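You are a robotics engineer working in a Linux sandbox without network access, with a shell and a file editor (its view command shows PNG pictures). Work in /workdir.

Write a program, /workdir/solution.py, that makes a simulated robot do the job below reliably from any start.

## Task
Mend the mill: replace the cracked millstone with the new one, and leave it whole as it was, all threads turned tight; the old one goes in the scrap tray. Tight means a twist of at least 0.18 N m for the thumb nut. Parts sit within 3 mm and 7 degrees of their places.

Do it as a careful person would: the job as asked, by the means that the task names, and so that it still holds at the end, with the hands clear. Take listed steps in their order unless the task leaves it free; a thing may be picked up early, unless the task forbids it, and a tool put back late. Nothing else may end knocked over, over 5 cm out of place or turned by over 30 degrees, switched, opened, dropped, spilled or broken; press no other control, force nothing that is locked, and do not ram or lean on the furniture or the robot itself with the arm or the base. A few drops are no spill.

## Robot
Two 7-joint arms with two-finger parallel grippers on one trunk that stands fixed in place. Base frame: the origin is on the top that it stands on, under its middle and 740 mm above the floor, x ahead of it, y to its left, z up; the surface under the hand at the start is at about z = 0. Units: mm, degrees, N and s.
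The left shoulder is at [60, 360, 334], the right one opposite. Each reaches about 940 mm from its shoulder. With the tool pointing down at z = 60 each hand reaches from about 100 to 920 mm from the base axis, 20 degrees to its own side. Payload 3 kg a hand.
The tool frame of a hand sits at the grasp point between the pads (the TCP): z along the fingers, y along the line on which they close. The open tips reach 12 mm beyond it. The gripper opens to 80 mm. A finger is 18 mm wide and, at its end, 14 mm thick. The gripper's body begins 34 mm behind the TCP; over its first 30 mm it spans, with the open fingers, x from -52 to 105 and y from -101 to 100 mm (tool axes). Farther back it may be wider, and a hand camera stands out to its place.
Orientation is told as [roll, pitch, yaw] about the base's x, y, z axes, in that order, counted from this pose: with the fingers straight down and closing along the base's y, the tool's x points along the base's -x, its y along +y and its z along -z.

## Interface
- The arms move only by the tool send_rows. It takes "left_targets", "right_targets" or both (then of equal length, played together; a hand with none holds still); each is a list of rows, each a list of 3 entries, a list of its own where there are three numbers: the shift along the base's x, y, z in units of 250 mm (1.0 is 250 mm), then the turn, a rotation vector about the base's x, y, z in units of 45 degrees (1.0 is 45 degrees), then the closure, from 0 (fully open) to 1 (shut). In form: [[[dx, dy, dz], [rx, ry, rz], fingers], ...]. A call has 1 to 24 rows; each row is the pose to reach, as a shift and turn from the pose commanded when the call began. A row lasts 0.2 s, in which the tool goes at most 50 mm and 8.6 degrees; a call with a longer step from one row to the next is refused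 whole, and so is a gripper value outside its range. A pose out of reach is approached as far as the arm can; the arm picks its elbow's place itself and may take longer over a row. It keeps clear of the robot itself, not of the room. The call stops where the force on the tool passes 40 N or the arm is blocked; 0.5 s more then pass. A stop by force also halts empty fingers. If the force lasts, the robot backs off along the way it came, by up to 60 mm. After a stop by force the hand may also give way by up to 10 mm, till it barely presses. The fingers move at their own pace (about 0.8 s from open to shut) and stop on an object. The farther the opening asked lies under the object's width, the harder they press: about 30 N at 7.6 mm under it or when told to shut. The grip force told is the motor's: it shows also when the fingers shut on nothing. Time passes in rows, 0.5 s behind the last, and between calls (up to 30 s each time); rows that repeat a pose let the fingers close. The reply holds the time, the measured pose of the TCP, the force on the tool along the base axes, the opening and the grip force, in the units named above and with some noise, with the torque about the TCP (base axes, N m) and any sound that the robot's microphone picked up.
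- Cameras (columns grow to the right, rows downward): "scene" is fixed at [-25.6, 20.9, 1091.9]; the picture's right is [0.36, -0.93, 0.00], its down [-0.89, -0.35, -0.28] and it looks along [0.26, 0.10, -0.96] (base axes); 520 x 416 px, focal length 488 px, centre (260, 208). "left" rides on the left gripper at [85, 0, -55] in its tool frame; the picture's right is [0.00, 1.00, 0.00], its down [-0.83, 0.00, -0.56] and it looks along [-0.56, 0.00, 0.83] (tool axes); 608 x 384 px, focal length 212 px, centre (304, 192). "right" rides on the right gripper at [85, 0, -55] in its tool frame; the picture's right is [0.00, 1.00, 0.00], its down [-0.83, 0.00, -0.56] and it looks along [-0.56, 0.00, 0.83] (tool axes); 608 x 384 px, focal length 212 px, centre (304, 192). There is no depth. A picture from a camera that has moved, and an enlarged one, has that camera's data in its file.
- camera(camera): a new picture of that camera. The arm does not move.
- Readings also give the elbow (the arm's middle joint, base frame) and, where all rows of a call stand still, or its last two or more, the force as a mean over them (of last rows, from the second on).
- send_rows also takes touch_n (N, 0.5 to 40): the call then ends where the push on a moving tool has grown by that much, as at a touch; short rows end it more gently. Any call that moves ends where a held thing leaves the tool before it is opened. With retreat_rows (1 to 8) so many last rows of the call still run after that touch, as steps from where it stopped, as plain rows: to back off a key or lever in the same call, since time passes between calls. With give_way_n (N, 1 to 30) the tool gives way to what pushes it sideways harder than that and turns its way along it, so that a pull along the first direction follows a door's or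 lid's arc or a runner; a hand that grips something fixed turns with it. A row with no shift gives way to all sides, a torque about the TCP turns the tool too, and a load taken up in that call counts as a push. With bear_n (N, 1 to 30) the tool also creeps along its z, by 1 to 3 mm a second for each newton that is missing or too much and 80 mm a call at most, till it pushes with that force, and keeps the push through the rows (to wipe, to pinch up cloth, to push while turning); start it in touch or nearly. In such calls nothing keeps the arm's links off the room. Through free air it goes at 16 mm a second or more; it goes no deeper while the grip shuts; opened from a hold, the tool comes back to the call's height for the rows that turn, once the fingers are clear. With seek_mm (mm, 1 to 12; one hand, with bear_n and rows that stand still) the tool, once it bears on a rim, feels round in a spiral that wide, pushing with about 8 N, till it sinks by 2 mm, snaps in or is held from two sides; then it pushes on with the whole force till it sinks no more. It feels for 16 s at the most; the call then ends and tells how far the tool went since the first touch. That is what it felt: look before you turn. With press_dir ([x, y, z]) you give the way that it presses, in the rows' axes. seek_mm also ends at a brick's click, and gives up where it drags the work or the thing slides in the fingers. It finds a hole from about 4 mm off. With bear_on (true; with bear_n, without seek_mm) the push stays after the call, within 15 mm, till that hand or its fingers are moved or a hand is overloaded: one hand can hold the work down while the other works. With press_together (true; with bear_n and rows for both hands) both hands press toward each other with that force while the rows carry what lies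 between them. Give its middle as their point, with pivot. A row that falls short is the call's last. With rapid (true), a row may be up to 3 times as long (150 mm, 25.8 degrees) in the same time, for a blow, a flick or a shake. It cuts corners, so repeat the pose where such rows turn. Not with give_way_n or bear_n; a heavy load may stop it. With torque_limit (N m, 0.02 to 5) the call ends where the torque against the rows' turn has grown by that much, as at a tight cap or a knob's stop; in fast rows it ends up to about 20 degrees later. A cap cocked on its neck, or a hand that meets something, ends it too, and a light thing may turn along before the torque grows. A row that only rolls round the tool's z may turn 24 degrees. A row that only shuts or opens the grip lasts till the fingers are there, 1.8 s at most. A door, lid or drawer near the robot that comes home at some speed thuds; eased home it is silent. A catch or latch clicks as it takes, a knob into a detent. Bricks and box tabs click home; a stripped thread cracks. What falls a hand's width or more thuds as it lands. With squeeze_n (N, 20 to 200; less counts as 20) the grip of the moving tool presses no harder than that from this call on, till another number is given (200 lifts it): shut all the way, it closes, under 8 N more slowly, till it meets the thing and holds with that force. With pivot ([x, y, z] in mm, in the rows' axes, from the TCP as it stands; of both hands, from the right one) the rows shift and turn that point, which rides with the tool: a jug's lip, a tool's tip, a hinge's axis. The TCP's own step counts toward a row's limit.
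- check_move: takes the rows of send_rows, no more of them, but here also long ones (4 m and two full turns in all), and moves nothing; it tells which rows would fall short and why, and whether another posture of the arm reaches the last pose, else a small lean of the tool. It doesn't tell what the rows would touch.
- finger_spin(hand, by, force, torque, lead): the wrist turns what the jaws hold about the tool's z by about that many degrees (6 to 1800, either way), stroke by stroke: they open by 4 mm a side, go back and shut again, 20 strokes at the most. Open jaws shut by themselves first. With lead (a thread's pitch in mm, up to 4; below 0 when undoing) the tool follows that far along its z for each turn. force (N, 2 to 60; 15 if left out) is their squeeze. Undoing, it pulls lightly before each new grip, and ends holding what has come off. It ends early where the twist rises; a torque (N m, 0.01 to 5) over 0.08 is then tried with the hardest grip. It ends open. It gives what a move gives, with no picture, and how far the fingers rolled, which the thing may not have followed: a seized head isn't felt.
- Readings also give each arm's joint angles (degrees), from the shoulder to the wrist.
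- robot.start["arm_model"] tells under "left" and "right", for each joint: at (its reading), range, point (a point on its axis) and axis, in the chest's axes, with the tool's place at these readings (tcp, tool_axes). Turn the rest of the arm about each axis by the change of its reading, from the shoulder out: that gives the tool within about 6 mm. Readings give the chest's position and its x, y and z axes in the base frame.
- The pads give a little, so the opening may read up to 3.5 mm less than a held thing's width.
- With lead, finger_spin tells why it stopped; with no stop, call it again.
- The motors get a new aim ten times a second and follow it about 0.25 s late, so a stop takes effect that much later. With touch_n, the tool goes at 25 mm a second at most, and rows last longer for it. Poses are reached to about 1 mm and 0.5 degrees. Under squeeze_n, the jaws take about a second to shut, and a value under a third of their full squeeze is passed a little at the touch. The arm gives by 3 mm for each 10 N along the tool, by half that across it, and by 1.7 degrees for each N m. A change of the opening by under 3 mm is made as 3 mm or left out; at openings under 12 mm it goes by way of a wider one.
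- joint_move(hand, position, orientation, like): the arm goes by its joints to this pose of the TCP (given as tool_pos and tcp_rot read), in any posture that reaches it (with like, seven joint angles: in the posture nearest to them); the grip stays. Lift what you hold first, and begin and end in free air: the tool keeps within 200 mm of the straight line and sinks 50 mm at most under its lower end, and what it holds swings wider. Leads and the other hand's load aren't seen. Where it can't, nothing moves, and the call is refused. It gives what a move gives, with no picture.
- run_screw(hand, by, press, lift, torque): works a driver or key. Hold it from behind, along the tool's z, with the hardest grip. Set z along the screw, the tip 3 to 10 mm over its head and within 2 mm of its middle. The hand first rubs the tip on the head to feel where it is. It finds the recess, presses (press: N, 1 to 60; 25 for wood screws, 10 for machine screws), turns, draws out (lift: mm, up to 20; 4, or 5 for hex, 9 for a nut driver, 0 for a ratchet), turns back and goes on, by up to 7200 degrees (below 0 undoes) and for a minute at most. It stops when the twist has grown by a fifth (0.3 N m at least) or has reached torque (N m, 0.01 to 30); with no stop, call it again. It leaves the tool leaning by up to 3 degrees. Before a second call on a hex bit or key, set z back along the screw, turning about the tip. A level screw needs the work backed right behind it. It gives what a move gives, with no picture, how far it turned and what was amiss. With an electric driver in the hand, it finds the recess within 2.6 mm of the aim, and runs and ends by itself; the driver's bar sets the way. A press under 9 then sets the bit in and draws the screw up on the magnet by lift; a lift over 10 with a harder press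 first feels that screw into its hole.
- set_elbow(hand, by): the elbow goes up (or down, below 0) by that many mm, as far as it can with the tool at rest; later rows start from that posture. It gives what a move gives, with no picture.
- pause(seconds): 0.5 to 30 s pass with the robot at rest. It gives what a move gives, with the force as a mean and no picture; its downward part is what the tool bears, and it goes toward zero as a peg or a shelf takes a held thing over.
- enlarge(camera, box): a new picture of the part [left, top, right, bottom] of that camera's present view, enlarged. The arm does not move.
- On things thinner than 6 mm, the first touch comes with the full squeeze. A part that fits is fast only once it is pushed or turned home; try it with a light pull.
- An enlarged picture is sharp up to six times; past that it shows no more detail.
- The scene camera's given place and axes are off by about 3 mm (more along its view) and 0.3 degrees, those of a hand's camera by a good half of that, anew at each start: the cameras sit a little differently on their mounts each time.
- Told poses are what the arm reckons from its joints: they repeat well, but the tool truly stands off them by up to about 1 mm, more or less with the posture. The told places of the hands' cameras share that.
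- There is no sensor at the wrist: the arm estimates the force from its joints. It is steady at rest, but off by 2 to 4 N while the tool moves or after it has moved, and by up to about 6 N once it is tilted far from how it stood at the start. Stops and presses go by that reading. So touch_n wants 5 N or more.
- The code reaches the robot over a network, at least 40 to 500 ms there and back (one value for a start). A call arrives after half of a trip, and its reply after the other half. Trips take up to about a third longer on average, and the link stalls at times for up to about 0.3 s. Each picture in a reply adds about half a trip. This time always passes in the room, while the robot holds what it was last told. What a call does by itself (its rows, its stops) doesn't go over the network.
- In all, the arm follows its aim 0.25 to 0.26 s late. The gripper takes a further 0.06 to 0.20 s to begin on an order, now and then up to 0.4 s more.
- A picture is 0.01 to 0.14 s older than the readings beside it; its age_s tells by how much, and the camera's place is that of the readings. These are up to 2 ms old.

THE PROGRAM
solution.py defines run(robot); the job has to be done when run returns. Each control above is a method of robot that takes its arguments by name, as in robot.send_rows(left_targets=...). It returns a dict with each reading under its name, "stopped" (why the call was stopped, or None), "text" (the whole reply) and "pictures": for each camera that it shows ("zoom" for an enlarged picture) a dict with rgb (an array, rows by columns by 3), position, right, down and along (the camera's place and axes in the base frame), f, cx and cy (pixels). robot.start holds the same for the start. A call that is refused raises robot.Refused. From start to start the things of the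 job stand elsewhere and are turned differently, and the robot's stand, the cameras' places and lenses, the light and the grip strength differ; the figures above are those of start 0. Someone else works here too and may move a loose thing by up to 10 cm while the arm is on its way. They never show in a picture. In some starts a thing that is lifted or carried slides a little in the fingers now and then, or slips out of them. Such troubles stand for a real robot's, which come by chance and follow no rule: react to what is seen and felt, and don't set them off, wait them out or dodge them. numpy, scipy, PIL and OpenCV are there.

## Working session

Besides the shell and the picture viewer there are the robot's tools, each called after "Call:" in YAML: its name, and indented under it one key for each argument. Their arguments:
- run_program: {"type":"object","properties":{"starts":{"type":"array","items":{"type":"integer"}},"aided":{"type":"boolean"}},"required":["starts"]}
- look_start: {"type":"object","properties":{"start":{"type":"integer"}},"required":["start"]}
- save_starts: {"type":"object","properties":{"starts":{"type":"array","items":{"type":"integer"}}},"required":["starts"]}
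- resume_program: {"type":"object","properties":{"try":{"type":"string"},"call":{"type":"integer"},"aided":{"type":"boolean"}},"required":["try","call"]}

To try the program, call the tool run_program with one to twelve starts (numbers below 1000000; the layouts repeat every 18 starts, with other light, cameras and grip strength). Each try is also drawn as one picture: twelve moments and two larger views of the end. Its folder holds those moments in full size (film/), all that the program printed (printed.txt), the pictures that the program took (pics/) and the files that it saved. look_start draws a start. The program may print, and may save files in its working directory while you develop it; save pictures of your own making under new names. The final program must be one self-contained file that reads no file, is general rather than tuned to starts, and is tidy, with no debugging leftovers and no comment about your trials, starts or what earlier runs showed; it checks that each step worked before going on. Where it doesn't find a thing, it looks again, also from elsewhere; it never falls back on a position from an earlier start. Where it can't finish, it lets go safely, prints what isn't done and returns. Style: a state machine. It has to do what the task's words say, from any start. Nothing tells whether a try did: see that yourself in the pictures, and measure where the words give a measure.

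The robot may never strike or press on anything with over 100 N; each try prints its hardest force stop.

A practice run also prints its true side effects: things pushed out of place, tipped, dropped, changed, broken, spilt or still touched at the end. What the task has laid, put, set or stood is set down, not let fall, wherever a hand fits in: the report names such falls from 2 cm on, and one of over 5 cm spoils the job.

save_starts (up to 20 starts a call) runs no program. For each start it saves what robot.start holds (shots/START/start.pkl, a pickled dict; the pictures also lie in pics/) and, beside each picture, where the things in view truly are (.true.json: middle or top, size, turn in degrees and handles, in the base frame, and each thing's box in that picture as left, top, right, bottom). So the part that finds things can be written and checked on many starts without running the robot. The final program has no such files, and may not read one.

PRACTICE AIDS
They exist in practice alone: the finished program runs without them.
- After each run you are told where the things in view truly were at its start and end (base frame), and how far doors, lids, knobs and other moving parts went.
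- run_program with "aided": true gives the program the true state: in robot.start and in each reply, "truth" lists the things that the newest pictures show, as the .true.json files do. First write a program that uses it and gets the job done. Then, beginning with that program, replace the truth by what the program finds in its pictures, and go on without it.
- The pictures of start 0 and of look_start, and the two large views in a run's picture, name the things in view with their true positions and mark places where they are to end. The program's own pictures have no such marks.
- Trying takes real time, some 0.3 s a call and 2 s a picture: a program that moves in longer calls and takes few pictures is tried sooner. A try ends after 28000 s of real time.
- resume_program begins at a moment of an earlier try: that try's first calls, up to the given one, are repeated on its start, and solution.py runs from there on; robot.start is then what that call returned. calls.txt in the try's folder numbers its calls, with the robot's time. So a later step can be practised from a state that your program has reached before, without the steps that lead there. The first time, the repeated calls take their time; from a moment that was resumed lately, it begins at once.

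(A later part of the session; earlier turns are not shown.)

```bash
cd /workdir; ls; ls src dev; wc -l src/*.py; cat build.sh; cat dev/mkresume.py
```

```text
__pycache__
build.sh
dev
m.png
m0.png
m1.png
old
pics
runs
shots
solution.py
src
start0
tab.py
dev:
base.py
cal.pkl
cal0.pkl
cal1.pkl
col.pkl
data.py
dbg1.py
dbg2.py
dbg3.py
ed.py
fitlib.py
kin.py
layouts.py
lg.sh
mkresume.py
mock.py
mont.py
overlay.py
par.sh
rp.py
show.py
slips.py
t1.py
t2.py
t3.py
t4.py
t5.py
t6.py
t7.py
t7s.py
t_checks.py
t_col.py
t_hunt.py
t_plan.py
t_survey.py
util.py

src:
00_head.py
10_arm.py
20_room.py
25_sight.py
30_aided.py
40_job.py
90_dev.py
91_resume.py
95_drop.py
96_slip.py
probe.py
resume.py
   321 src/00_head.py
   160 src/10_arm.py
   161 src/20_room.py
   436 src/25_sight.py
    89 src/30_aided.py
   652 src/40_job.py
   134 src/90_dev.py
    32 src/91_resume.py
    33 src/95_drop.py
    37 src/96_slip.py
    19 src/probe.py
     9 src/resume.py
  2083 total
#!/bin/sh
# usage: build.sh files...
cd /workdir/src; cat "$@" > ../solution.py; cd ..; python -m py_compile solution.py
"""mkresume.py run call [state] [extra files]: build a solution.py that goes on from the state that began at that call"""
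import sys,pickle,subprocess,re
import numpy as np
d,call=sys.argv[1],int(sys.argv[2])
D=pickle.load(open(f'/workdir/runs/{d}/dev.pkl','rb'))
S=[s for s in D['states'] if s['call']<=call]; st=[s for s in S if s['call']==S[-1]['call']][0]
print(st['state'],st['call'],st['job'],list(st['room']),list(st['lost']))
st['handled']=[p for p in D['pics'] if p['call']<=call][-1]['handled']
name=sys.argv[3] if len(sys.argv)>3 else st['state']
open('/workdir/src/91_resume.py','w').write(open('/workdir/src/resume.py').read()+f'''
ST = pickle.loads({pickle.dumps(st)!r})
_run = run


def run(robot):
    patch(robot)
    _run(robot)


def hook(job):
    r, a = job.room, job.arm
    r.poses, r.table, r.crank_turn, r.handled, job.eye.mount = dict(ST['room']), ST['table'], ST['crank_turn'], set(ST['handled']), ST['mount']
    a.held, a.grip, a.opening = ST['held'], ST['grip'] and (Grip if len(ST['grip']) == 6 else Pinch)(*ST['grip']), ST['opening']
    for n, v in ST['job'].items():
        setattr(job, n, v)
    job.spins, job.lost, job.way_out = ST['spins'], ST['lost'], ST['way_out']
    job.MOST_STEPS = 90

    def first():
        job.eye.picture()
        return getattr(job, {name!r})
    job.clear_left_arm = first
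''')
subprocess.run(['/workdir/build.sh',*'00_head.py 10_arm.py 20_room.py 25_sight.py 40_job.py 90_dev.py 91_resume.py'.split(),*sys.argv[4:]])
```

```bash
cd /workdir; cat src/00_head.py src/10_arm.py
```

```text
"""Mend the poppy seed mill: swap the cracked millstone for the new one.

The right arm does the work.  It finds every thing by fitting its shape to the pictures of
the hand's camera, and plans each move against the shapes that it has found.

Lengths are in mm and angles in degrees, in the base frame.  A pose, of a hand or of a thing,
is the array (x, y, z, yaw, tilt, spin): a turn by spin about z, by tilt about y, then by yaw
about z.  A thing's origin lies on its axis, at its underside.  A hand has no spin.
"""
import functools
import itertools
from collections import namedtuple

import cv2
import numpy as np
from scipy import ndimage, optimize
from scipy.spatial.transform import Rotation


class Trouble(Exception):
    """A step did not work; the state machine takes stock and tries again."""


# ---------------------------------------------------------------- Geometry

def wrap(angle, period=360):
    return (np.asarray(angle) + period / 2) % period - period / 2


def bearing(v):
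    return np.degrees(np.arctan2(v[..., 1], v[..., 0]))


def length(v):
    return np.linalg.norm(v, axis=-1)


def apart(a, b):
    """The level distance between two places."""
    return length(a[..., :2] - b[..., :2])


def ramp(value, low, high):
    return np.clip((value - low) / (high - low), 0, 1)


def grid(*axes):
    """All combinations of the values, one to a row."""
    return np.stack(np.meshgrid(*axes, indexing='ij'), -1).reshape(-1, len(axes)).astype(float)


def at(xy, z=0., yaw=0., tilt=0., spin=0.):
    """A pose, or many, from its figures."""
    xy = np.asarray(xy, float)
    return np.stack(np.broadcast_arrays(xy[..., 0], xy[..., 1], z, yaw, tilt, spin), -1)


def shifted(pose, ahead=0., aside=0., up=0., turn=0., lean=0., spin=0.):
    """The pose moved along its own heading, across it and upward, then turned."""
    c, s = np.cos(np.radians(pose[..., 3])), np.sin(np.radians(pose[..., 3]))
    return pose + np.stack(np.broadcast_arrays(c * ahead - s * aside, s * ahead + c * aside, up, turn, lean, spin), -1)


def rotation(pose):
    angles = np.radians(np.moveaxis(pose[..., 3:], -1, 0))
    (c, ct, cs), (s, st, ss) = np.cos(angles), np.sin(angles)
    rows = [c * ct * cs - s * ss, -c * ct * ss - s * cs, c * st,
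            s * ct * cs + c * ss, c * cs - s * ct * ss, s * st,
            -st * cs, st * ss, ct]
    return np.stack(rows, -1).reshape(pose.shape[:-1] + (3, 3))


def place(points, pose):
    """Points of a thing's own frame in the base frame, for one pose or many."""
    return np.asarray(points, float) @ rotation(pose).swapaxes(-1, -2) + pose[..., None, :3]


def local(points, pose):
    """Points of the base frame in a thing's own frame."""
    return (points - pose[:3]) @ rotation(pose)


def heading(pose):
    """Where the x of an upright thing points."""
    return pose[..., 3] + pose[..., 5]


def upright(pose):
    return abs(wrap(pose[4])) < 7


def facing(pose, yaw):
    """The same pose told with this yaw; what it leans to the side of that is dropped."""
    axes = rotation(at((0, 0), yaw=-yaw)) @ rotation(pose)
    tilt = bearing(axes[[2, 0], 2])
    return at(pose, pose[2], yaw, tilt, bearing(rotation(at((0, 0), tilt=-tilt)) @ axes[:, 0]))


def carried(pose, start, end):
    """Where a pose goes when it is shifted and yawed along with another."""
    point = place([pose[:3] - start[:3]], at(end, end[2], end[3] - start[3]))[0]
    return at(point, point[2], pose[3] + end[3] - start[3], *pose[4:])


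def between(start, waypoints, step, turn):
    """Evenly spaced poses from start through the waypoints."""
    poses = []
    for goal in waypoints:
        way = goal - start
        n = int(np.ceil(max(length(way[:3]) / step, length(way[3:]) / turn, 1e-6)))
        poses += [start + way * (i + 1) / n for i in range(n)]
        start = goal
    return np.array(poses)


def outside(a, b):
    """The distance from a corner, given those from its two faces."""
    return np.hypot(np.maximum(a, 0), np.maximum(b, 0)) + np.minimum(np.maximum(a, b), 0)


class Solid(namedtuple('Solid', 'colour x bottom top low high')):
    """A body between two level sections (y, half length, half width, rounding).

    A HOLLOW one is open at the top, and goes right through if it begins at 0.
    """

    def section(self, z):
        share = ramp(z, self.bottom, self.top)
        return [low + (high - low) * share if high != low else low for low, high in zip(self.low, self.high)]

    def distance(self, points):
        x, y, z = np.moveaxis(points, -1, 0)
        middle, along, across, radius = self.section(z)
        slant = np.hypot(1, np.abs(np.subtract(self.high, self.low)).sum() / (self.top - self.bottom))
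        side = (outside(np.abs(x - self.x) - along, np.abs(y - middle) - across) - radius) / slant
        if self.colour:
            return outside(side, np.maximum(self.bottom - z, z - self.top))
        return outside(side, self.bottom - z) if self.bottom else side

    def rim(self, z, spacing, inset=0.):
        """Evenly spaced points round the section at a height, and the way that the rim runs at each."""
        middle, along, across, radius = self.section(z)
        angles = np.radians(np.arange(0.5, 361))
        ring = np.stack([np.cos(angles), np.sin(angles)], 1)
        ring = (np.sign(ring) * (along, across) + radius * ring) * (1 - inset) + (self.x, middle)
        run = np.append(0, np.cumsum(length(np.diff(ring, axis=0))))
        count = max(8, int(run[-1] / spacing))
        stops = (np.arange(count) + 0.5) * run[-1] / count
        points, ahead = (np.stack([np.interp(stop, run, ring[:, 0]), np.interp(stop, run, ring[:, 1]), 0 * stop + z], 1)
                         for stop in (stops, stops + 0.1))
        return points, (ahead - points) * 10


def drum(colour, radius, bottom, top, x=0, top_radius=None):
    return Solid(colour, x, bottom, top, (0, 0, 0, radius), (0, 0, 0, top_radius or radius))


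def block(colour, along, across, bottom, top, x=0, y=0):
    return Solid(colour, x, bottom, top, (y, along / 2, across / 2, 0), (y, along / 2, across / 2, 0))


class Shape:
    """A thing made of solids, which are added and hollowed out in their order."""

    def __init__(self, spacing, *solids):
        self.spacing, self.solids = spacing, solids
        self.rims, self.runs = self.on_surface([solid.rim(z, spacing) for solid in solids for z in (solid.bottom, solid.top)])
        self.faces, self.colours = self.on_surface([face for solid in solids for face in self.faces_of(solid)])
        self.rings = [[solid.rim(z, spacing / 6)[0] for z in (solid.bottom, solid.top)] for solid in solids if solid.colour]
        self.hull = np.vstack([solid.rim(z, 12)[0] for solid in solids if solid.colour for z in (solid.bottom, solid.top)])
        self.middle = (self.rims.min(0) + self.rims.max(0)) / 2
        self.radius = length(self.rims - self.middle).max()

    def bulk(self):
        """Points all through the thing."""
        points = grid(*map(np.arange, self.hull.min(0), self.hull.max(0) + 1, (2.5, 2.5, 2)))
        return points[self.distance(points) < 0.5]

    def faces_of(self, solid):
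        rings = list(itertools.product((solid.bottom, solid.top), (0.2, 0.45)))
        for z, inset in rings + [((solid.bottom + solid.top) / 2, 0)] * bool(solid.colour):
            points, _ = solid.rim(z, 2 * self.spacing, inset)
            yield points, np.full(len(points), solid.colour or self.solids[0].colour)

    def on_surface(self, samples):
        points, notes = map(np.concatenate, zip(*samples))
        real = np.abs(self.distance(points)) < 0.3
        return points[real], notes[real]

    def distance(self, points):
        nearest = np.inf
        for solid in self.solids:
            gap = solid.distance(points)
            nearest = np.minimum(nearest, gap) if solid.colour else np.maximum(nearest, -gap)
        return nearest

    def edges(self, eye):
        """Points on the rims and on the flanks that bound the solids as seen from the eye, and their runs."""
        points, runs = [self.rims], [self.runs]
        for (low, high), pick in itertools.product(self.rings, (np.argmin, np.argmax)):
            toward = bearing(low.mean(0) - eye)
            foot, head = (ring[pick(wrap(bearing(ring - eye) - toward))] for ring in (low, high))
            count = int(length(head - foot) / self.spacing)
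            if count and apart(head, foot) < 0.6 * (head - foot)[2]:
                points.append(foot + (head - foot) * (np.arange(count)[:, None] + 0.5) / count)
                runs.append(np.tile((head - foot) / length(head - foot), (count, 1)))
        return np.vstack(points), np.vstack(runs)

    def centre(self, poses):
        return place([self.middle], poses)[..., 0, :]

    def centred(self, poses):
        """The poses, shifted till the thing's middle lies over their places."""
        return poses - at(self.centre(poses) - poses[..., :3])

    def resting(self, poses, height=0.):
        """The poses, raised or lowered till the thing touches a level surface."""
        return shifted(poses, up=height - place(self.hull, poses)[..., 2].min(-1))

    def laid_on(self, relief, poses):
        """The poses, raised or lowered onto a relief; those in which the thing would tip are left out."""
        hull = place(self.hull, poses)
        gaps = hull[..., 2] - relief(hull)
        poses = shifted(poses, up=-gaps.min(1))
        borne = gaps - gaps.min(1)[:, None] < 3 + self.radius / 5
        outward = (hull - place([self.middle], poses)) @ rotation(at((0, 0), yaw=np.arange(0, 360, 45)))[..., 0].T
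        return poses[np.where(borne[..., None], outward, -np.inf).max(1).min(1) > 0]


# ---------------------------------------------------------------- The things of the job

NUT, CRANK, RUNNER, OLD, NEW = 'thumb nut', 'crank', 'runner stone', 'cracked millstone', 'new millstone'
MILL, SPINDLE, TRAY, LEAFLET, TABLE = 'mill', 'spindle', 'scrap tray', 'leaflet', 'table'
ROUND, SQUARED = (NUT, RUNNER, OLD, NEW, MILL), (RUNNER, OLD, NEW)
HOLLOW, WOOD, GREEN, BRASS, GREY, BLACK, BROWN, RUSSET, DULL = range(9)

SPINDLE_TOP, PAN_FLOOR, TRAY_FLOOR = 150, 48.6, 4
TABLE_HALF = np.array([700, 425])
PITCH = 1.25            # of the spindle's thread
THREAD = 7.4            # how far the nut travels on it
TWIST = 0.3             # N m that the nut is tightened with
LOWEST = 15.5           # height of the TCP that keeps the fingertips off the table
STONE_TILT = 45         # lean of the hand that lets the spindle pass between palm and camera

PAN = Shape(6, drum(GREEN, 65, 0, 14), drum(GREEN, 45, 14, 44), drum(GREEN, 70.6, 44, 59.5),
            block(GREEN, 25, 28, 45, 57, y=-79), block(HOLLOW, 20, 34, 48, 60, y=-79),
            drum(HOLLOW, 66, PAN_FLOOR, 59.5, top_radius=67.1))
SHAPES = {
    MILL: Shape(6, *PAN.solids, drum(GREEN, 21, 48, 64), drum(DULL, 4, 64, SPINDLE_TOP - 0.5)),
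    OLD: Shape(3, drum(BROWN, 29, 0, 16), block(HOLLOW, 16.5, 16.5, 0, 16)),
    NEW: Shape(3, drum(GREY, 29, 0, 16), block(HOLLOW, 16.5, 16.5, 0, 16)),
    RUNNER: Shape(3, drum(DULL, 29, 0, 16), drum(DULL, 22, 16, 35, top_radius=29), drum(HOLLOW, 20.5, 16.5, 35, top_radius=27.5),
                  drum(BRASS, 11, 16, 40), block(BRASS, 14, 14, 40, 53), drum(HOLLOW, 4.5, 0, 53)),
    CRANK: Shape(3, drum(BLACK, 14.8, 0, 13.6), block(BLACK, 78, 12.2, 0, 8, x=51), block(HOLLOW, 14.6, 14.6, 0, 13.6),
                 drum(RUSSET, 4, 8, 19, x=82, top_radius=10.4), drum(RUSSET, 11, 19, 40, x=82)),
    NUT: Shape(2, drum(BRASS, 11.5, 0, 8), drum(BRASS, 14.8, 8, 22, top_radius=14.1), drum(HOLLOW, 4.2, 0, 22)),
    TRAY: Shape(8, Solid(DULL, 0, 0, 29, (0, 58, 43, 10), (0, 58, 43, 12)),
                Solid(HOLLOW, 0, TRAY_FLOOR, 29, (0, 53, 40, 9), (0, 58, 43, 9.5))),
    LEAFLET: Shape(16, Solid(DULL, 0, 0, 264, (0, 211, 96, 0), (55, 211, 1, 0))),
    TABLE: Shape(24, block(WOOD, *2 * TABLE_HALF, 0, 0.1)),
}

# seat: height of the underside on the mill; period: turn after which the part fits again;
# holds: where the middle of the pads may take it; fallen, leaning: (tilt, spin) in which it can lie so.
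Part = namedtuple('Part', 'seat period holds fallen leaning')
Hold = namedtuple('Hold', 'x z width')
ASLANT = grid((20, 45, 68, 115, 160), [0])
PARTS = {
    OLD: Part(64, 90, [Hold(0, 13.7, 58)], [(90, 0)], ASLANT[:3]),
    NEW: Part(64, 90, [Hold(0, 13.7, 58)], [(90, 0)], ASLANT[:3]),
    RUNNER: Part(80, 90, [Hold(0, 50, 14), Hold(0, 10, 58)], [(90, 0), (141, 0)], ASLANT),
    CRANK: Part(120, 360, [Hold(0, 10.5, 30), Hold(82, 27, 22)], [(90, 90), (90, -90), (162, 180)],
                [*grid((20, 40, 62), (0, 180)), (120, 0), (160, 0), *grid([90], (-120, -60, -30, 30, 60, 120))]),
    NUT: Part(134, 15, [Hold(0, 13, 30)], [(65, 0), (90, 0), (180, 0)], ASLANT),
}
ORDER = [NEW, RUNNER, CRANK, NUT]
TELLTALES = {CRANK: RUSSET, NUT: BRASS}


class Grip(namedtuple('Grip', 'ahead aside up spin tilt width')):
    """How a part sits in the hand: the hand's offset and lean when the part is level."""

    @classmethod
    def of(cls, hand, part, width):
        part = facing(part, hand[3])
        return cls(*local(hand[:3], at(part, *part[2:5])), part[5], wrap(hand[4] - part[4]), width)

    @property
    def opening(self):
        """Of the jaws on the way in."""
        return min(80, self.width + 22)

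    @property
    def least_lean(self):
        """How far the part still leans when the hand, close to the table, rights it as far as it can."""
        return np.clip(self.tilt, -25, 50) - self.tilt

    def hand_pose(self, part):
        frame = at(part, part[2], heading(part) - self.spin, part[4])
        point = place([self[:3]], frame)[0]
        return at(point, point[2], frame[3], wrap(part[4] + self.tilt))

    def part_pose(self, hand):
        frame = shifted(hand, lean=-self.tilt)
        point = place(-np.stack(self[:3], -1)[..., None, :], frame)[..., 0, :]
        return at(point, point[..., 2], frame[..., 3], frame[..., 4], self.spin)


class Pinch(namedtuple('Pinch', 'hand part width')):
    """A hold at any angle, good only for moving a part as it lies: the poses of both as it is taken."""

    opening = property(lambda self: min(80, self.width + 12))
    least_lean = property(lambda self: self.part[4])
    spin = property(lambda self: self.part[5])

    def hand_pose(self, part):
        return carried(self.hand, self.part, part)

    def part_pose(self, hand):
        return carried(self.part, self.hand, hand)
# ---------------------------------------------------------------- The arm

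class Arm:
    """One arm: its readings, its kinematics and its straight moves."""

    DOWN = np.diag([-1., 1., -1.])

    def __init__(self, robot, hand):
        self.robot, self.hand = robot, hand
        self.side = 1 if hand == 'right' else -1
        model, chest = robot.start['arm_model'][hand], np.array(robot.start['chest position'])
        self.rest, self.limits = np.array(model['at']), np.array(model['range'])
        self.pivots, self.axes = np.array(model['point']) + chest, np.array(model['axis'])
        self.axes /= length(self.axes)[:, None]
        self.rest_tcp = np.array(model['tcp']) + chest
        self.rest_axes = Rotation.from_matrix(np.array(model['tool_axes']).T).as_matrix()
        self.shoulder = self.pivots[0]
        self.opening = 80.
        self.held = self.grip = None
        self.read(robot.start)

    def read(self, reply, aim=None):
        """Take in a reply; the aim is kept as the commanded pose where the arm reached it."""
        self.stopped = reply['stopped'] or ''
        self.width, self.elbow = reply[self.hand + '_width'], np.array(reply[self.hand + '_elbow'])
        position = np.array(reply[self.hand + '_tool_pos'])
        self.turned = Rotation.from_euler('xyz', reply[self.hand + '_tcp_rot'], degrees=True).as_matrix()
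        wound = self.azimuth(position) - self.side * reply[self.hand + '_joint angles'][6]
        yaw = wound + wrap(bearing(self.turned[:, 1]) - 90 - wound)
        self.pose = at(position, position[2], yaw, np.degrees(np.arctan2(-self.turned[2, 0], self.turned[2, 2])))
        self.arrived = aim is not None and not self.stopped and self.near(aim)
        self.aim, self.aim_turned = (aim, rotation(aim)) if self.arrived else (self.pose, self.turned)

    def near(self, pose):
        miss = self.pose - pose
        return length(miss[:3]) < 3.5 and length(miss[3:]) < 2.5

    def holds(self):
        return bool(self.held) and self.width > self.grip.width - 4.5 and 'left the tool' not in self.stopped

    def azimuth(self, point):
        return bearing(point[..., :2] - self.shoulder[:2])

    def unwound(self, pose):
        """The pose with its yaw counted within the wrist's range, or None."""
        middle = self.azimuth(pose) + self.side * 45
        off = wrap(pose[3] - middle)
        return at(pose, pose[2], middle + off, pose[4]) if abs(off) < 170 else None

    def rows(self, poses):
        rows, last = [], np.zeros(3)
        for pose in poses:
            turn = Rotation.from_matrix(rotation(pose) @ self.aim_turned.T).as_rotvec(degrees=True)
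            if turn @ last < -90 ** 2 / 2:
                turn *= 1 - 360 / length(turn)
            rows.append([((pose[:3] - self.aim[:3]) / 250).tolist(), (turn / 45).tolist(), 1 - self.opening / 80])
            last = turn
        return {self.hand + '_targets': rows}

    def send(self, poses, **options):
        self.read(self.robot.send_rows(**self.rows(poses), **options), poses[-1])
        if self.held and not self.holds():
            raise Trouble(f'the {self.held} slipped out of the fingers')
        return self.arrived

    def move(self, *waypoints, step=45, turn=8, **options):
        """Go through the waypoints; False where a stop came first or the arm fell short."""
        poses = between(self.aim, waypoints, step, turn)
        return all(self.send(part, **options) for part in np.array_split(poses, (len(poses) + 23) // 24))

    def go(self, *waypoints, **options):
        """Go through free air, and take out what a touch has left between aim and pose."""
        self.move(*waypoints, **options)
        if not self.stopped and 1.2 < length((self.pose - waypoints[-1])[:3]) < 12:
            self.aim, self.aim_turned = self.pose, self.turned
            self.move(waypoints[-1])
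        if not (self.arrived and self.near(waypoints[-1])):
            raise Trouble(f'the {self.hand} hand did not get through: {self.stopped or "it fell short"}')

    def feel(self, *waypoints, force=7):
        """Creep through the waypoints; True where the hand touched something."""
        return not self.move(*waypoints, step=4, turn=4, touch_n=force)

    def jaws(self, opening):
        self.opening = float(np.clip(opening, 0, 80))
        self.send([self.aim])

    def release(self):
        self.held = self.grip = None
        self.jaws(self.width + 14)

    def raise_elbow(self):
        self.read(self.robot.set_elbow(hand=self.hand, by=100), self.aim)

    def can_follow(self, waypoints):
        try:
            reply = self.robot.check_move(**self.rows(between(self.aim, waypoints, 400, 45)))
        except self.robot.Refused:
            return False
        return not any('fall short' in key for key in reply)

    def forward(self, joints):
        """TCP, tool axes and the joints' points and axes, for many postures at once."""
        turned, shift = np.tile(np.eye(3), (len(joints), 1, 1)), np.zeros((len(joints), 3))
        points, axes = [], []
        for pivot, axis, angle in zip(self.pivots, self.axes, np.radians(joints - self.rest).T):
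            points.append(turned @ pivot + shift)
            axes.append(turned @ axis)
            k, angle = np.cross(np.eye(3), axis), angle[:, None, None]
            turned = turned @ (np.eye(3) + np.sin(angle) * k + (1 - np.cos(angle)) * k @ k)
            shift = points[-1] - turned @ pivot
        return turned @ self.rest_tcp + shift, turned @ self.rest_axes, np.stack(points, 1), np.stack(axes, 1)

    def postures(self, poses):
        """For each pose: how many degrees the joints have to spare, their angles and their points."""
        azimuth = self.azimuth(poses)
        joints = np.tile([0., 15, 10, 120, 0, 70, 0], (len(poses), 1))
        joints[:, 0], joints[:, 6] = self.side * azimuth - 10, self.side * (azimuth - poses[:, 3])
        low, high = self.limits.T
        for k in range(45):
            tcp, tool, points, axes = self.forward(joints)
            twist = Rotation.from_matrix(rotation(poses) @ self.DOWN @ tool.swapaxes(1, 2)).as_rotvec()
            miss = np.concatenate([(poses[:, :3] - tcp) / 300, twist], 1)[..., None]
            jacobian = np.concatenate([np.cross(axes, tcp[:, None] - points) / 300, axes], 2).swapaxes(1, 2)
            inverse = jacobian.swapaxes(1, 2) @ np.linalg.inv(jacobian @ jacobian.swapaxes(1, 2) + 2e-3 * np.eye(6))
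            centring = -0.3 * (k < 35) * ((2 * joints - low - high) / (high - low))[..., None] ** 5
            change = (inverse @ (miss - jacobian @ centring) + centring)[..., 0]
            change /= np.maximum(1, np.abs(change).max(1, keepdims=True) / 0.4)
            joints = np.clip(joints + np.degrees(change), low + 1, high - 1)
        spare = np.minimum(np.minimum(joints - low, high - joints).min(1), joints[:, 3] - 28)
        spare[length(miss[..., 0]) > 0.005] = -1
        return spare, joints, points


def hand_on(point, yaw, tilt):
    """The pose of a hand whose pads have a point between their middles, as far as the table allows."""
    point = place([(0, 0, 4)], at(point, point[2], yaw, tilt))[0]
    return at(point, max(point[2], LOWEST - (tilt == 0)), yaw, tilt)


def finger_spheres(opening):
    """Spheres (x, y, z, radius) that cover fingers and palm, in the frame of the hand's pose."""
    fingers = [(0, side * (opening / 2 + out), z, radius) for side in (-1, 1)
               for out, z, radius in ((8, -5, 10), (8, 3, 10), (11, 13, 11), (15, 24, 13), (19, 36, 14))]
    return np.array(fingers + [(0, y, 52, 19) for y in np.linspace(-85, 85, 11)])


def hand_spheres(opening):
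    """The same for the whole hand, with its camera and the wrist."""
    body = [(0, y, 82, 28) for y in np.linspace(-76, 76, 6)]
    rest = [(37, 0, 61, 22), (-93, 0, 66, 25), (-55, 0, 82, 16), (0, 0, 135, 48), (0, 0, 180, 50), (0, 0, 225, 50)]
    return np.vstack([finger_spheres(opening), body, rest])


def load_spheres(name, grip):
    """Points on a held part, as spheres without a radius."""
    part = at((0, 0), tilt=grip.least_lean, spin=grip.spin)
    return np.pad(local(place(SHAPES[name].hull, part), grip.hand_pose(part)), ((0, 0), (0, 1)))
```

```bash
cd /workdir; cat src/20_room.py; sed -n 1,330p src/40_job.py
```

```text
# ---------------------------------------------------------------- What stands where

# poses: from a pose in free air to the pose of the work; spheres: the hand and its load.
Option = namedtuple('Option', 'cost poses spheres grip')


class Room:
    """The poses of the things, and how much room a hand has among them."""

    ARM_BASE = Shape(40, drum(DULL, 88, 0, 400))
    POLE = Shape(40, drum(BLACK, 62, 0, 70, x=-10), drum(BLACK, 45, 0, 1100, x=-10))

    def __init__(self, arms):
        self.fixtures = [(self.ARM_BASE, at(arm.shoulder)) for arm in arms] + [(self.POLE, np.zeros(6))]
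        self.table, self.poses = None, {}
        self.crank_turn = 0.
        self.handled = set()    # the parts that may have fallen over

    def inside(self, points):
        """How far the points lie within the table's outline, beyond which there may be a wall."""
        if self.table is None:
            return np.full(points.shape[:-1], 1e3)
        return np.min(TABLE_HALF - np.abs(local(points, self.table)[..., :2]), -1)

    def before_wall(self, points):
        """How far the points lie from the table's far edge, where the wall stands."""
        return TABLE_HALF[1] + np.sign(local(np.zeros(3), self.table)[1]) * local(points, self.table)[..., 1]

    def seat(self, name, turn=0.):
        """The pose of a part on the mill, with crank and runner turned as they were found there."""
        mill = self.poses[MILL]
        return at(mill, PARTS[name].seat, heading(mill) + self.crank_turn * (name in (CRANK, RUNNER)) + turn)

    def threaded(self, pose):
        return MILL in self.poses and apart(pose, self.poses[MILL]) < 12 and 55 < pose[2] < SPINDLE_TOP and abs(pose[4]) < 45

    def stack(self):
        """The parts that the spindle runs through, from the bottom up."""
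        names = [name for name, pose in self.poses.items() if name in PARTS and self.threaded(pose)]
        return sorted(names, key=lambda name: self.poses[name][2])

    def seated(self, name):
        pose, seat = self.poses[name], self.seat(name)
        askew = name in (CRANK, RUNNER) and abs(wrap(heading(pose) - heading(seat), PARTS[name].period)) > 5
        return apart(pose, seat) < 4 and -5 < pose[2] - seat[2] < 5 + THREAD * (name == NUT) and upright(pose) and not askew

    def built(self):
        """How many parts of the mended mill are in their places."""
        return len(list(itertools.takewhile(lambda names: names[0] == names[1] and self.seated(names[0]), zip(self.stack(), ORDER))))

    def strays(self):
        """The parts that lie on the mill without being threaded on it."""
        return [name for name, pose in self.poses.items() if name in PARTS and name not in self.stack()
                and apart(pose, self.poses[MILL]) < 110 and SHAPES[name].centre(pose)[2] > 45]

    def scrapped(self, bounds=(38, 25, 17)):
        """Whether the old stone's middle lies within bounds from the middle of the tray's underside."""
        if OLD not in self.poses or TRAY not in self.poses:
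            return False
        return np.all(np.abs(local(SHAPES[OLD].centre(self.poses[OLD]), self.poses[TRAY])) < bounds)

    def move_mill(self, pose):
        for name in self.stack():
            self.poses[name] = self.poses[name] + at(pose - self.poses[MILL])
        self.poses[MILL] = pose

    def distance(self, points, skip=(), reach=90):
        """From each point to the nearest thing; exact where that is within reach."""
        things = [(PAN if name == MILL and SPINDLE in skip else SHAPES[name], pose)
                  for name, pose in self.poses.items() if name not in skip]
        nearest = np.full(points.shape[:-1], 1e3)
        for shape, pose in things + self.fixtures:
            gap = length(points - shape.centre(pose)) - shape.radius
            close = gap < reach
            if close.any():
                gap[close] = shape.distance(local(points[close], pose))
            nearest = np.minimum(nearest, gap)
        return nearest

    def possible(self, name, pose):
        """Whether a part at this pose would rest on something, and not be sunk in it."""
        bulk, hull = place(SHAPES[name].bulk[::5], pose), place(SHAPES[name].hull, pose)
        borne = self.threaded(pose) or min(hull[:, 2].min(), self.distance(hull, [name], 10).min()) < 6
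        return borne and self.before_wall(hull).min() > -5 and np.mean(self.distance(bulk, [name, SPINDLE], 0) < -2) < 0.04

    def relief(self, skip=None):
        """A function that tells how high the low things reach at any points of the table."""
        heights, cell = np.zeros((600, 600)), 4

        def index(points):
            return tuple(np.moveaxis(np.clip(points[..., :2] / cell + 300.5, 0, 599).astype(int), -1, 0))

        for name, pose in self.poses.items():
            if name not in (LEAFLET, skip):
                points = place(SHAPES[name].bulk, pose)
                np.maximum.at(heights, index(points), points[:, 2])
        return lambda points: heights[index(points)]

    def clearance(self, poses, spheres, skip=()):
        """For each pose, the gap between the spheres and all else; fingers and load may near the table and pass its edge."""
        points, radii = place(spheres[:, :3], poses), spheres[:, 3]
        body = (spheres[:, 2] > 30) & (radii > 0)
        gaps = [self.distance(points, skip), self.inside(points) + np.where(body, 8, 25), np.where(body, points[..., 2], 1e3)]
        return (np.min(gaps, 0) - radii).min(-1)

    def elbow_room(self, joints, points):
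        """The mm that the elbow has to spare from the wall; it may swing out, the more so with the wrist folded."""
        return self.before_wall(points[:, 3]) - 180 - 3 * np.clip(20 - joints[:, 5], 0, 25)

    def ease(self, arm, poses, skip=()):
        """For each pose, the least of what the joints, the forearm and the elbow have to spare."""
        spare, joints, points = arm.postures(poses)
        forearm = points[:, None, 5] + np.linspace(0, 0.5, 3)[:, None] * (points[:, None, 3] - points[:, None, 5])
        free = np.minimum(self.distance(forearm, skip), self.inside(forearm) + 10).min(1) - 62
        return np.min([spare, free, self.elbow_room(joints, points) / 2], 0)

    def ease_of_taking(self, arm, name, hands):
        """For each row of poses of the open hand, the clearance and ease of the best one."""
        hands = hands - at((0, 0), yaw=360 * np.round((hands[..., 3] - arm.azimuth(hands) - 45) / 360))
        ease = self.ease(arm, hands.reshape(-1, 6), [name]).reshape(hands.shape[:2])
        return np.minimum(self.clearance(hands, hand_spheres(80), [name]), ease).max(1)

    def rank(self, arm, options, skip=(), least=2):
        """The options that are clear and within the arm's reach, the best first."""
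        clear = []
        for option in options:
            first = arm.unwound(option.poses[0])
            if first is not None:
                poses = np.array(option.poses) + first - option.poses[0]
                free = self.clearance(between(poses[0], poses, 25, 15), option.spheres, skip).min()
                if free > least:
                    cost = option.cost + 3 * max(0, 22 - free) + 0.05 * abs(first[3] - arm.aim[3])
                    clear.append(option._replace(cost=cost, poses=poses))
        clear = sorted(clear, key=lambda option: option.cost)[:300]
        if not clear:
            return []
        ease = self.ease(arm, np.array([option.poses[k] for option in clear for k in (0, -1)]), skip).reshape(-1, 2).min(1)
        costs = [option.cost for option in clear] + 2.5 * np.maximum(0, 25 - ease) + 10 * np.maximum(0, 7 - ease)
        return [clear[k]._replace(cost=costs[k]) for k in np.argsort(costs) if ease[k] > max(0, least - 2)]

    def routes(self, arm, goal):
        """Clear ways from where the hand is to the goal: the lowest straight one, then some detours."""
        spheres = hand_spheres(max(arm.opening, arm.width))
        if arm.held:
            spheres = np.vstack([spheres, load_spheres(arm.held, arm.grip)])
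        start = arm.aim
        needed = min(22, self.clearance(np.array([start, goal]), spheres).min() - 2)
        roomy = [self.poses[MILL]] if MILL in self.poses else []
        for via in [None] + roomy + [shifted(at(arm.shoulder, yaw=50 * arm.side), 420)]:
            for height in sorted((0, start[2], goal[2], 100, 130, 160, 200, 240, 290, 340, 400)):
                way = [at(pose, max(pose[2], height), *pose[3:]) for pose in (start, goal)] + [goal]
                if via is not None:
                    way.insert(1, at(via, *(way[0] + way[1])[2:] / 2))
                poses = between(start, way, 15, 6)
                if self.clearance(poses, spheres).min() >= needed:
                    elbow_room = self.elbow_room(*arm.postures(np.vstack([start, poses[::3]]))[1:])
                    if elbow_room.min() >= min(0, elbow_room[0] - 10):
                        yield way
                        break




# ---------------------------------------------------------------- The job

class Job:
    """The state machine: each state does one step, checks it and returns the next state."""

    LOOKOUTS = [(340, 60, 430, 0, -5), (370, 60, 430, 0, 34), (330, -200, 430, -20, 15), (330, 220, 430, 30, 15)]
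    MOST_STEPS, MOST_TROUBLES, MOST_NUDGES = 250, 15, 8

    def __init__(self, robot):
        self.robot = robot
        self.arm, self.idle_arm = Arm(robot, 'right'), Arm(robot, 'left')
        self.room = Room([self.arm, self.idle_arm])
        self.matcher = Matcher(self.room)
        self.eye = Eye(robot, self.arm, self.matcher)
        self.views = []
        self.part = self.grip = None    # the part at hand, and the grip that is planned on it
        self.fitting = False            # whether that grip serves on the spindle
        self.way_out = []               # poses that lead from the work back into free air
        self.spins = {}                 # the grips that the parts came off with
        self.lost = {}                  # things to search for, with their last known poses
        self.planned = []               # the hand's poses for the step under way, if there is one
        self.failed = []                # those of the steps that went wrong
        self.trouble = None             # what went wrong last
        self.awkward = []               # places from which a part could not be taken for fitting
        self.tries = self.nudges = 0    # approaches since the last good one; stones moved without a grip
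        self.studied = self.jammed = self.tight = self.done = False

    def run(self):
        state, troubles = self.clear_left_arm, 0
        for _ in range(self.MOST_STEPS):
            try:
                state = state()
            except (Trouble, self.robot.Refused) as trouble:
                self.trouble, state, troubles = trouble, self.recover, troubles + 1
            if state is None or troubles > self.MOST_TROUBLES:
                break
        self.finish()

    # Moving about

    def try_travel(self, options, skip=(), least=2):
        """Go to the first pose of the best option that the arm can follow to its end; None if there is none."""
        arm, room = self.arm, self.room
        self.mind_elbow()
        options = [option._replace(cost=option.cost + 50 * self.failures_like(option.poses)) for option in options]
        for option in room.rank(arm, options, skip, least)[:20]:
            for way in room.routes(arm, option.poses[0]):
                if arm.can_follow(way + list(option.poses[1:])):
                    self.planned, self.way_out = [option.poses], []
                    arm.go(*way, step=30 if arm.held else 45)
                    self.mind_elbow()
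                    return option
        return None

    def travel(self, options, skip=()):
        option = self.try_travel(options, skip)
        if option is None:
            raise Trouble('there is no clear way to the next step')
        return option

    def mind_elbow(self):
        if self.room.before_wall(self.arm.elbow) < 240:
            self.arm.raise_elbow()

    def failures_like(self, poses):
        """How many steps went wrong that began or ended about as these poses do."""
        return sum(any(length((poses[k] - failed[k])[:3]) < 20 and abs(wrap(poses[k][3] - failed[k][3])) < 25 for k in (0, -1))
                   for failed in self.failed)

    def viewpoints(self, poses, costs):
        self.arm.opening = 80
        return [Option(cost, [pose], hand_spheres(80), None) for pose, cost in zip(poses, costs)]

    def back_out(self, **options):
        self.arm.go(*self.way_out, **options)
        self.way_out = []

    def withdraw(self):
        """Leave the work by the way that was planned or, where the arm cannot follow that, by the freest way up."""
        arm, spheres = self.arm, hand_spheres(self.arm.width)
        way, self.way_out, self.planned = [pose for pose in self.way_out if pose[2] > arm.aim[2] - 3], [], []
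        ends = shifted(arm.aim, *grid((0, -35, 35), (0, -35, 35), [50 * (arm.aim[2] < 380)]).T)
        slants = sorted(ends[1:], key=lambda end: -self.room.clearance(between(arm.aim, [end], 10, 1), spheres).min())
        for way in [way or ends[:1]] + [[end] for end in slants]:
            if arm.can_follow(way):
                arm.move(*way, step=20)
                break

    def over_spindle(self, pose, grip):
        return at(pose, max(200, SPINDLE_TOP + 18 + grip.up), *pose[3:])

    # Finding things

    def clear_left_arm(self):
        """Look from the left, then swing that arm round its base, where it leaves the table to the right one."""
        arm = self.idle_arm
        arm.go(at((330, 520), 520))
        self.views = [Eye(self.robot, arm, self.matcher).picture()]
        for azimuth, radius, height, like in ((75, 340, 540, [-30, 0, 125, 0, 95, 0]), (135, 340, 540, [-30, 0, 125, 0, 95, 0]),
                                              (135, 480, 370, [5, 0, 120, 0, 62, 0])):
            position = shifted(at(arm.shoulder, height, azimuth), radius)[:3].tolist()
            arm.read(self.robot.joint_move(hand=arm.hand, position=position, orientation=[0, 0, azimuth], like=[-azimuth, *like]))
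        return self.survey

    def survey(self):
        """Find the mill, the table and what stands on it, from as many lookouts as that takes."""
        room, matcher, views = self.room, self.matcher, self.views
        for count, lookout in enumerate(self.LOOKOUTS):
            self.arm.go(np.append(lookout, 0.))
            views.append(self.eye.picture())
            for name in (MILL, LEAFLET) if count else ():
                if name not in room.poses:
                    found = matcher.sweep(name, views, itertools.chain(*matcher.ways_to_lie(name, matcher.spots(name, views))), 8)
                    if not found or found[0].score < Eye.SURE - 0.03 * (count - 1):
                        break
                    room.poses[name] = found[0].pose
                    if name == MILL:
                        room.poses[MILL][3] += matcher.spin(MILL, views, found[0].pose, 2)
                        room.poses.update({part: room.seat(part) for part in (OLD, RUNNER, NUT)})
                        room.table = matcher.table(views).pose
            if LEAFLET in room.poses:
                break
        if MILL not in room.poses:
            return None
        for name in (TRAY, NEW):
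            self.note(name, self.eye.hunt(name, views), room.poses[MILL])
        return self.study_mill

    def note(self, name, found, otherwise):
        if found.score < Eye.SURE:
            self.lost[name] = otherwise
        else:
            self.room.poses[name] = found.pose

    def study_mill(self):
        """Measure the mill closely from three sides."""
        room, views, turns = self.room, [], np.arange(-60, 61, 15)
        mill = room.poses[MILL]
        for turn, tilt in ((-80, 0), (30, 35), (100, 0)):
            self.travel(self.viewpoints(at(mill, 215, self.arm.azimuth(mill) + turn + turns, tilt), np.abs(turns)))
            views.append(self.eye.zoom(MILL, mill))
        if self.part is None:
            room.poses[CRANK] = self.matcher.sweep(CRANK, views, [room.seat(CRANK, np.arange(0, 360, 3))], 3)[0].pose
        pose, self.eye.mount = self.matcher.calibrate(views)
        room.move_mill(pose)
        if self.part is None:
            crank = self.matcher.settle(CRANK, views, room.poses.pop(CRANK))
            if crank.score < Eye.SURE:
                raise Trouble('the crank is not seen on the mill')
            room.crank_turn = heading(crank.pose) - heading(pose)
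            room.poses.update({part: room.seat(part) for part in (RUNNER, CRANK)})
        elif room.stack():
            self.look_at(room.stack()[-1])
        self.studied = True
        return self.decide

    def look_at(self, name):
        """Bring a thing's pose up to date from where the hand is; False where it has gone from there."""
        room = self.room
        before = room.poses.pop(name)
        pose = self.eye.find(name, before)
        if pose is None:
            self.lost[name] = before
            self.failed += self.planned
            return False
        if name == RUNNER and upright(pose) and upright(before):
            pose = at(pose, pose[2], heading(before) + wrap(heading(pose) - heading(before), 90))
        room.poses[name] = pose
        if name in room.stack() and room.seated(name):
            seat, risen = room.seat(name), pose[2] - PARTS[name].seat
            room.poses[name] = shifted(seat, up=min(risen, THREAD) * (name == NUT and risen > 3.2))
        return True

    def search(self):
        """Look for a lost thing from above its last place, then all over the table."""
        room, arm = self.room, self.arm
        name, last = next(iter(self.lost.items()))
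        places, best = place(grid((0, -380, 380), (-230, 230), [0]), room.table), Found(last, 0)
        for target in [last, room.poses[MILL]] + sorted(places, key=lambda point: apart(point, last)):
            nearer, height, turn, tilt = grid(range(-240, 241, 120), (250, 330, 400), range(-90, 151, 30), (34, 15)).T
            spots = shifted(at(target, yaw=arm.azimuth(target)), -nearer)
            poses = shifted(at(spots, height, spots[:, 3] + turn, tilt), 40 - height * np.tan(np.radians(34 - tilt)))
            roomy = apart(poses, arm.shoulder) > 370
            if self.try_travel(self.viewpoints(poses[roomy], (np.abs(nearer) / 4 + height / 8 - tilt)[roomy])):
                pose, score = self.eye.hunt(name, [self.eye.picture()])
                if score > Eye.SURE:
                    best = best_of([best, Found(pose, score + 0.03 - apart(pose, last) / 8e3)])
            if best.score > Eye.PLAIN:
                break
        if not best.score:
            self.trouble = f'the {name} is nowhere to be seen'
            return None
        room.poses[name] = best.pose
        del self.lost[name]
        return self.decide

    # Choosing the next step

    def decide(self):
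        room = self.room
        stack, built = room.stack(), room.built()
        if not self.studied:
            return self.study_mill
        if self.lost:
            return self.search
        if room.strays():
            self.part = room.strays()[0]
        elif len(stack) > built:
            self.part = stack[-1]
        elif not room.scrapped():
            self.part = OLD
            if room.scrapped((66, 51, 45)) and self.nudges < self.MOST_NUDGES:
                return self.push_in
        elif built < len(ORDER) or not self.tight:
            self.part = ORDER[min(built, len(ORDER) - 1)]
        else:
            return self.inspect
        return self.approach

    def is_next(self, name):
        """Whether the mill is ready for this part."""
        room = self.room
        below = [other for other in room.stack() if other != name]
        return name in ORDER and below == ORDER[:ORDER.index(name)] and room.built() >= len(below) and not room.strays()

    def after_taking(self):
        if self.fitting and self.part == OLD and TRAY in self.room.poses:
            return self.scrap
        return self.fit if self.fitting and self.is_next(self.part) else self.set_aside

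    # Taking hold

    def grips_at(self, name, yaws, holds, tilts):
        """Grips that can right a part: (cost, grip, pose of the hand)."""
        pose = self.room.poses[name]
        for yaw, hold, tilt in itertools.product(yaws, holds, tilts):
            work = hand_on(place([(hold.x, 0, hold.z)], pose)[0], yaw, tilt)
            grip = Grip.of(work, pose, hold.width)
            cost = abs(tilt) / 5 + 2 * abs(grip.least_lean) + (name == CRANK) * (hold.x / 3 or abs(wrap(grip.spin, 180)))
            yield cost + 40 * (abs(wrap(grip.spin - self.spins.get(name, grip.spin))) > 5), grip, work

    def fitting_grips(self, name):
        """Those that serve on the spindle."""
        pose = self.room.poses[name]
        if not upright(pose) and not self.room.threaded(pose):
            return []
        spins = {CRANK: 180 + np.arange(-30, 31, 15), RUNNER: range(0, 360, 90)}
        yaws = heading(pose) - spins[name] if name in spins else range(0, 360, 10)
        return self.grips_at(name, yaws, PARTS[name].holds[:1], [STONE_TILT * (name in (OLD, NEW))])

    def loose_grips(self, name):
        """Those that serve to set a part down better than it lies; an overturned crank is leant askew, to roll it on its side."""
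        pose = self.room.poses[name]
        yaws = range(0, 360, 10) if abs(wrap(pose[4], 180)) < 7 else pose[3] + np.array([0, 180])
        if name == CRANK and abs(wrap(pose[4])) > 150:
            yaws = heading(pose) + np.array([-150, -30, 30, 150])
        return self.grips_at(name, yaws, PARTS[name].holds[name == RUNNER:], range(-25, 51, 15))

    def pinches(self, name):
        """Holds from any side that the jaws fit, in the same form."""
        pose = self.room.poses[name]
        bulk, holds = place(SHAPES[name].bulk, pose), place([(hold.x, 0, hold.z) for hold in PARTS[name].holds], pose)
        points = np.linspace(holds[0], holds[-1], 2 * len(holds) - 1)
        for point, (yaw, tilt, ahead, up) in itertools.product(points, grid(range(0, 360, 15), (-30, 0, 20, 40), (0, -6), (0, 5))):
            work = shifted(hand_on(point, yaw, tilt), ahead * np.sign(tilt), up=up)
            x, y, z = local(bulk, work).T
            across = y[(np.abs(x) < 10) & (np.abs(z) < 13)]
            if len(across) and np.ptp(across) < 68:
                work, width = shifted(work, aside=(across.min() + across.max()) / 2), np.ptp(across) + 2
                yield abs(tilt) / 5 + 2 * (width - ahead + up), Pinch(work, pose, width), work

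    def ways_to_take(self, name, grips):
        room, options = self.room, []
        for cost, grip, work in grips:
            hand = hand_spheres(grip.opening)
            if np.any(SHAPES[name].distance(local(place(hand[:, :3], work), room.poses[name])) < hand[:, 3]):
                continue
            if name in room.stack():
                options.append(Option(cost, [self.over_spindle(work, grip), work], hand, grip))
                continue
            for out in (0, 60):
                poses = [shifted(work, out, up=65), shifted(work, out, up=6), work]
                free = room.clearance(between(work, poses[::-1], 8, 8), load_spheres(name, grip), [name])
                if free.min() >= min(6, free[0] - 0.5 - 2 * (work[2] > 60)) and free[-3:].min() >= 6:
                    options.append(Option(cost + out / 6, poses, hand, grip))
        return options

    def approach(self):
        """Bring the open jaws round the part, looking at it on the way."""
        arm, room, name = self.arm, self.room, self.part
        self.tries += 1
        self.failed += self.planned * (self.tries > 2)
        threaded, pose = name in room.stack(), room.poses[name]
        skip = room.stack() + [SPINDLE] if threaded else [name]
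        kinds = [self.fitting_grips] + [self.loose_grips, self.pinches] * (not threaded)
        ways = functools.cache(lambda grips: self.ways_to_take(name, grips(name)))
        for least, grips in itertools.product((7, 2, -1), kinds):
            if least < 7 and name in (OLD, NEW) and upright(pose) and pose[2] < 2 and self.nudges < self.MOST_NUDGES:
                return self.slide
            arm.opening = min((way.grip.opening for way in ways(grips)), default=80)
            option = self.try_travel(ways(grips), skip, least)
            if option:
                break
        else:
            if name in room.strays() and room.stack():
                self.part = room.stack()[-1]
                return self.approach
            self.lost[name] = room.poses.pop(name)
            raise Trouble(f'the fingers cannot get at the {name}')
        self.fitting = grips == self.fitting_grips
        was_seated = threaded and room.seated(name)
        if not self.look_at(name) or threaded != (name in room.stack()) or threaded and was_seated < room.seated(name):
            return self.decide
        changes = [(wrap(work - option.poses[-1]), grip) for _, grip, work in grips(name)]
        change, self.grip = min(changes, key=lambda pair: length(pair[0]), default=(np.full(6, 99), None))
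        if length(change) > 7:
            return self.decide
        *way_in, work = option.poses + change
        self.way_out = [shifted(work, up=6)] + way_in[::-1]
        arm.opening = self.grip.opening
        arm.go(shifted(way_in[-1], up=20) if len(way_in) > 1 else shifted(work, up=25))
        if arm.feel(*way_in[1:], work, force=10):
            raise Trouble(f'the fingers met something on the way to the {name}')
        if not threaded and self.tries < 5:
            found = self.eye.check(name, room.poses[name])
            if found.score < Eye.PLAUSIBLE or found.score > Eye.SURE and not agree(name, found.pose, room.poses[name]):
                self.back_out()
                return self.decide
```

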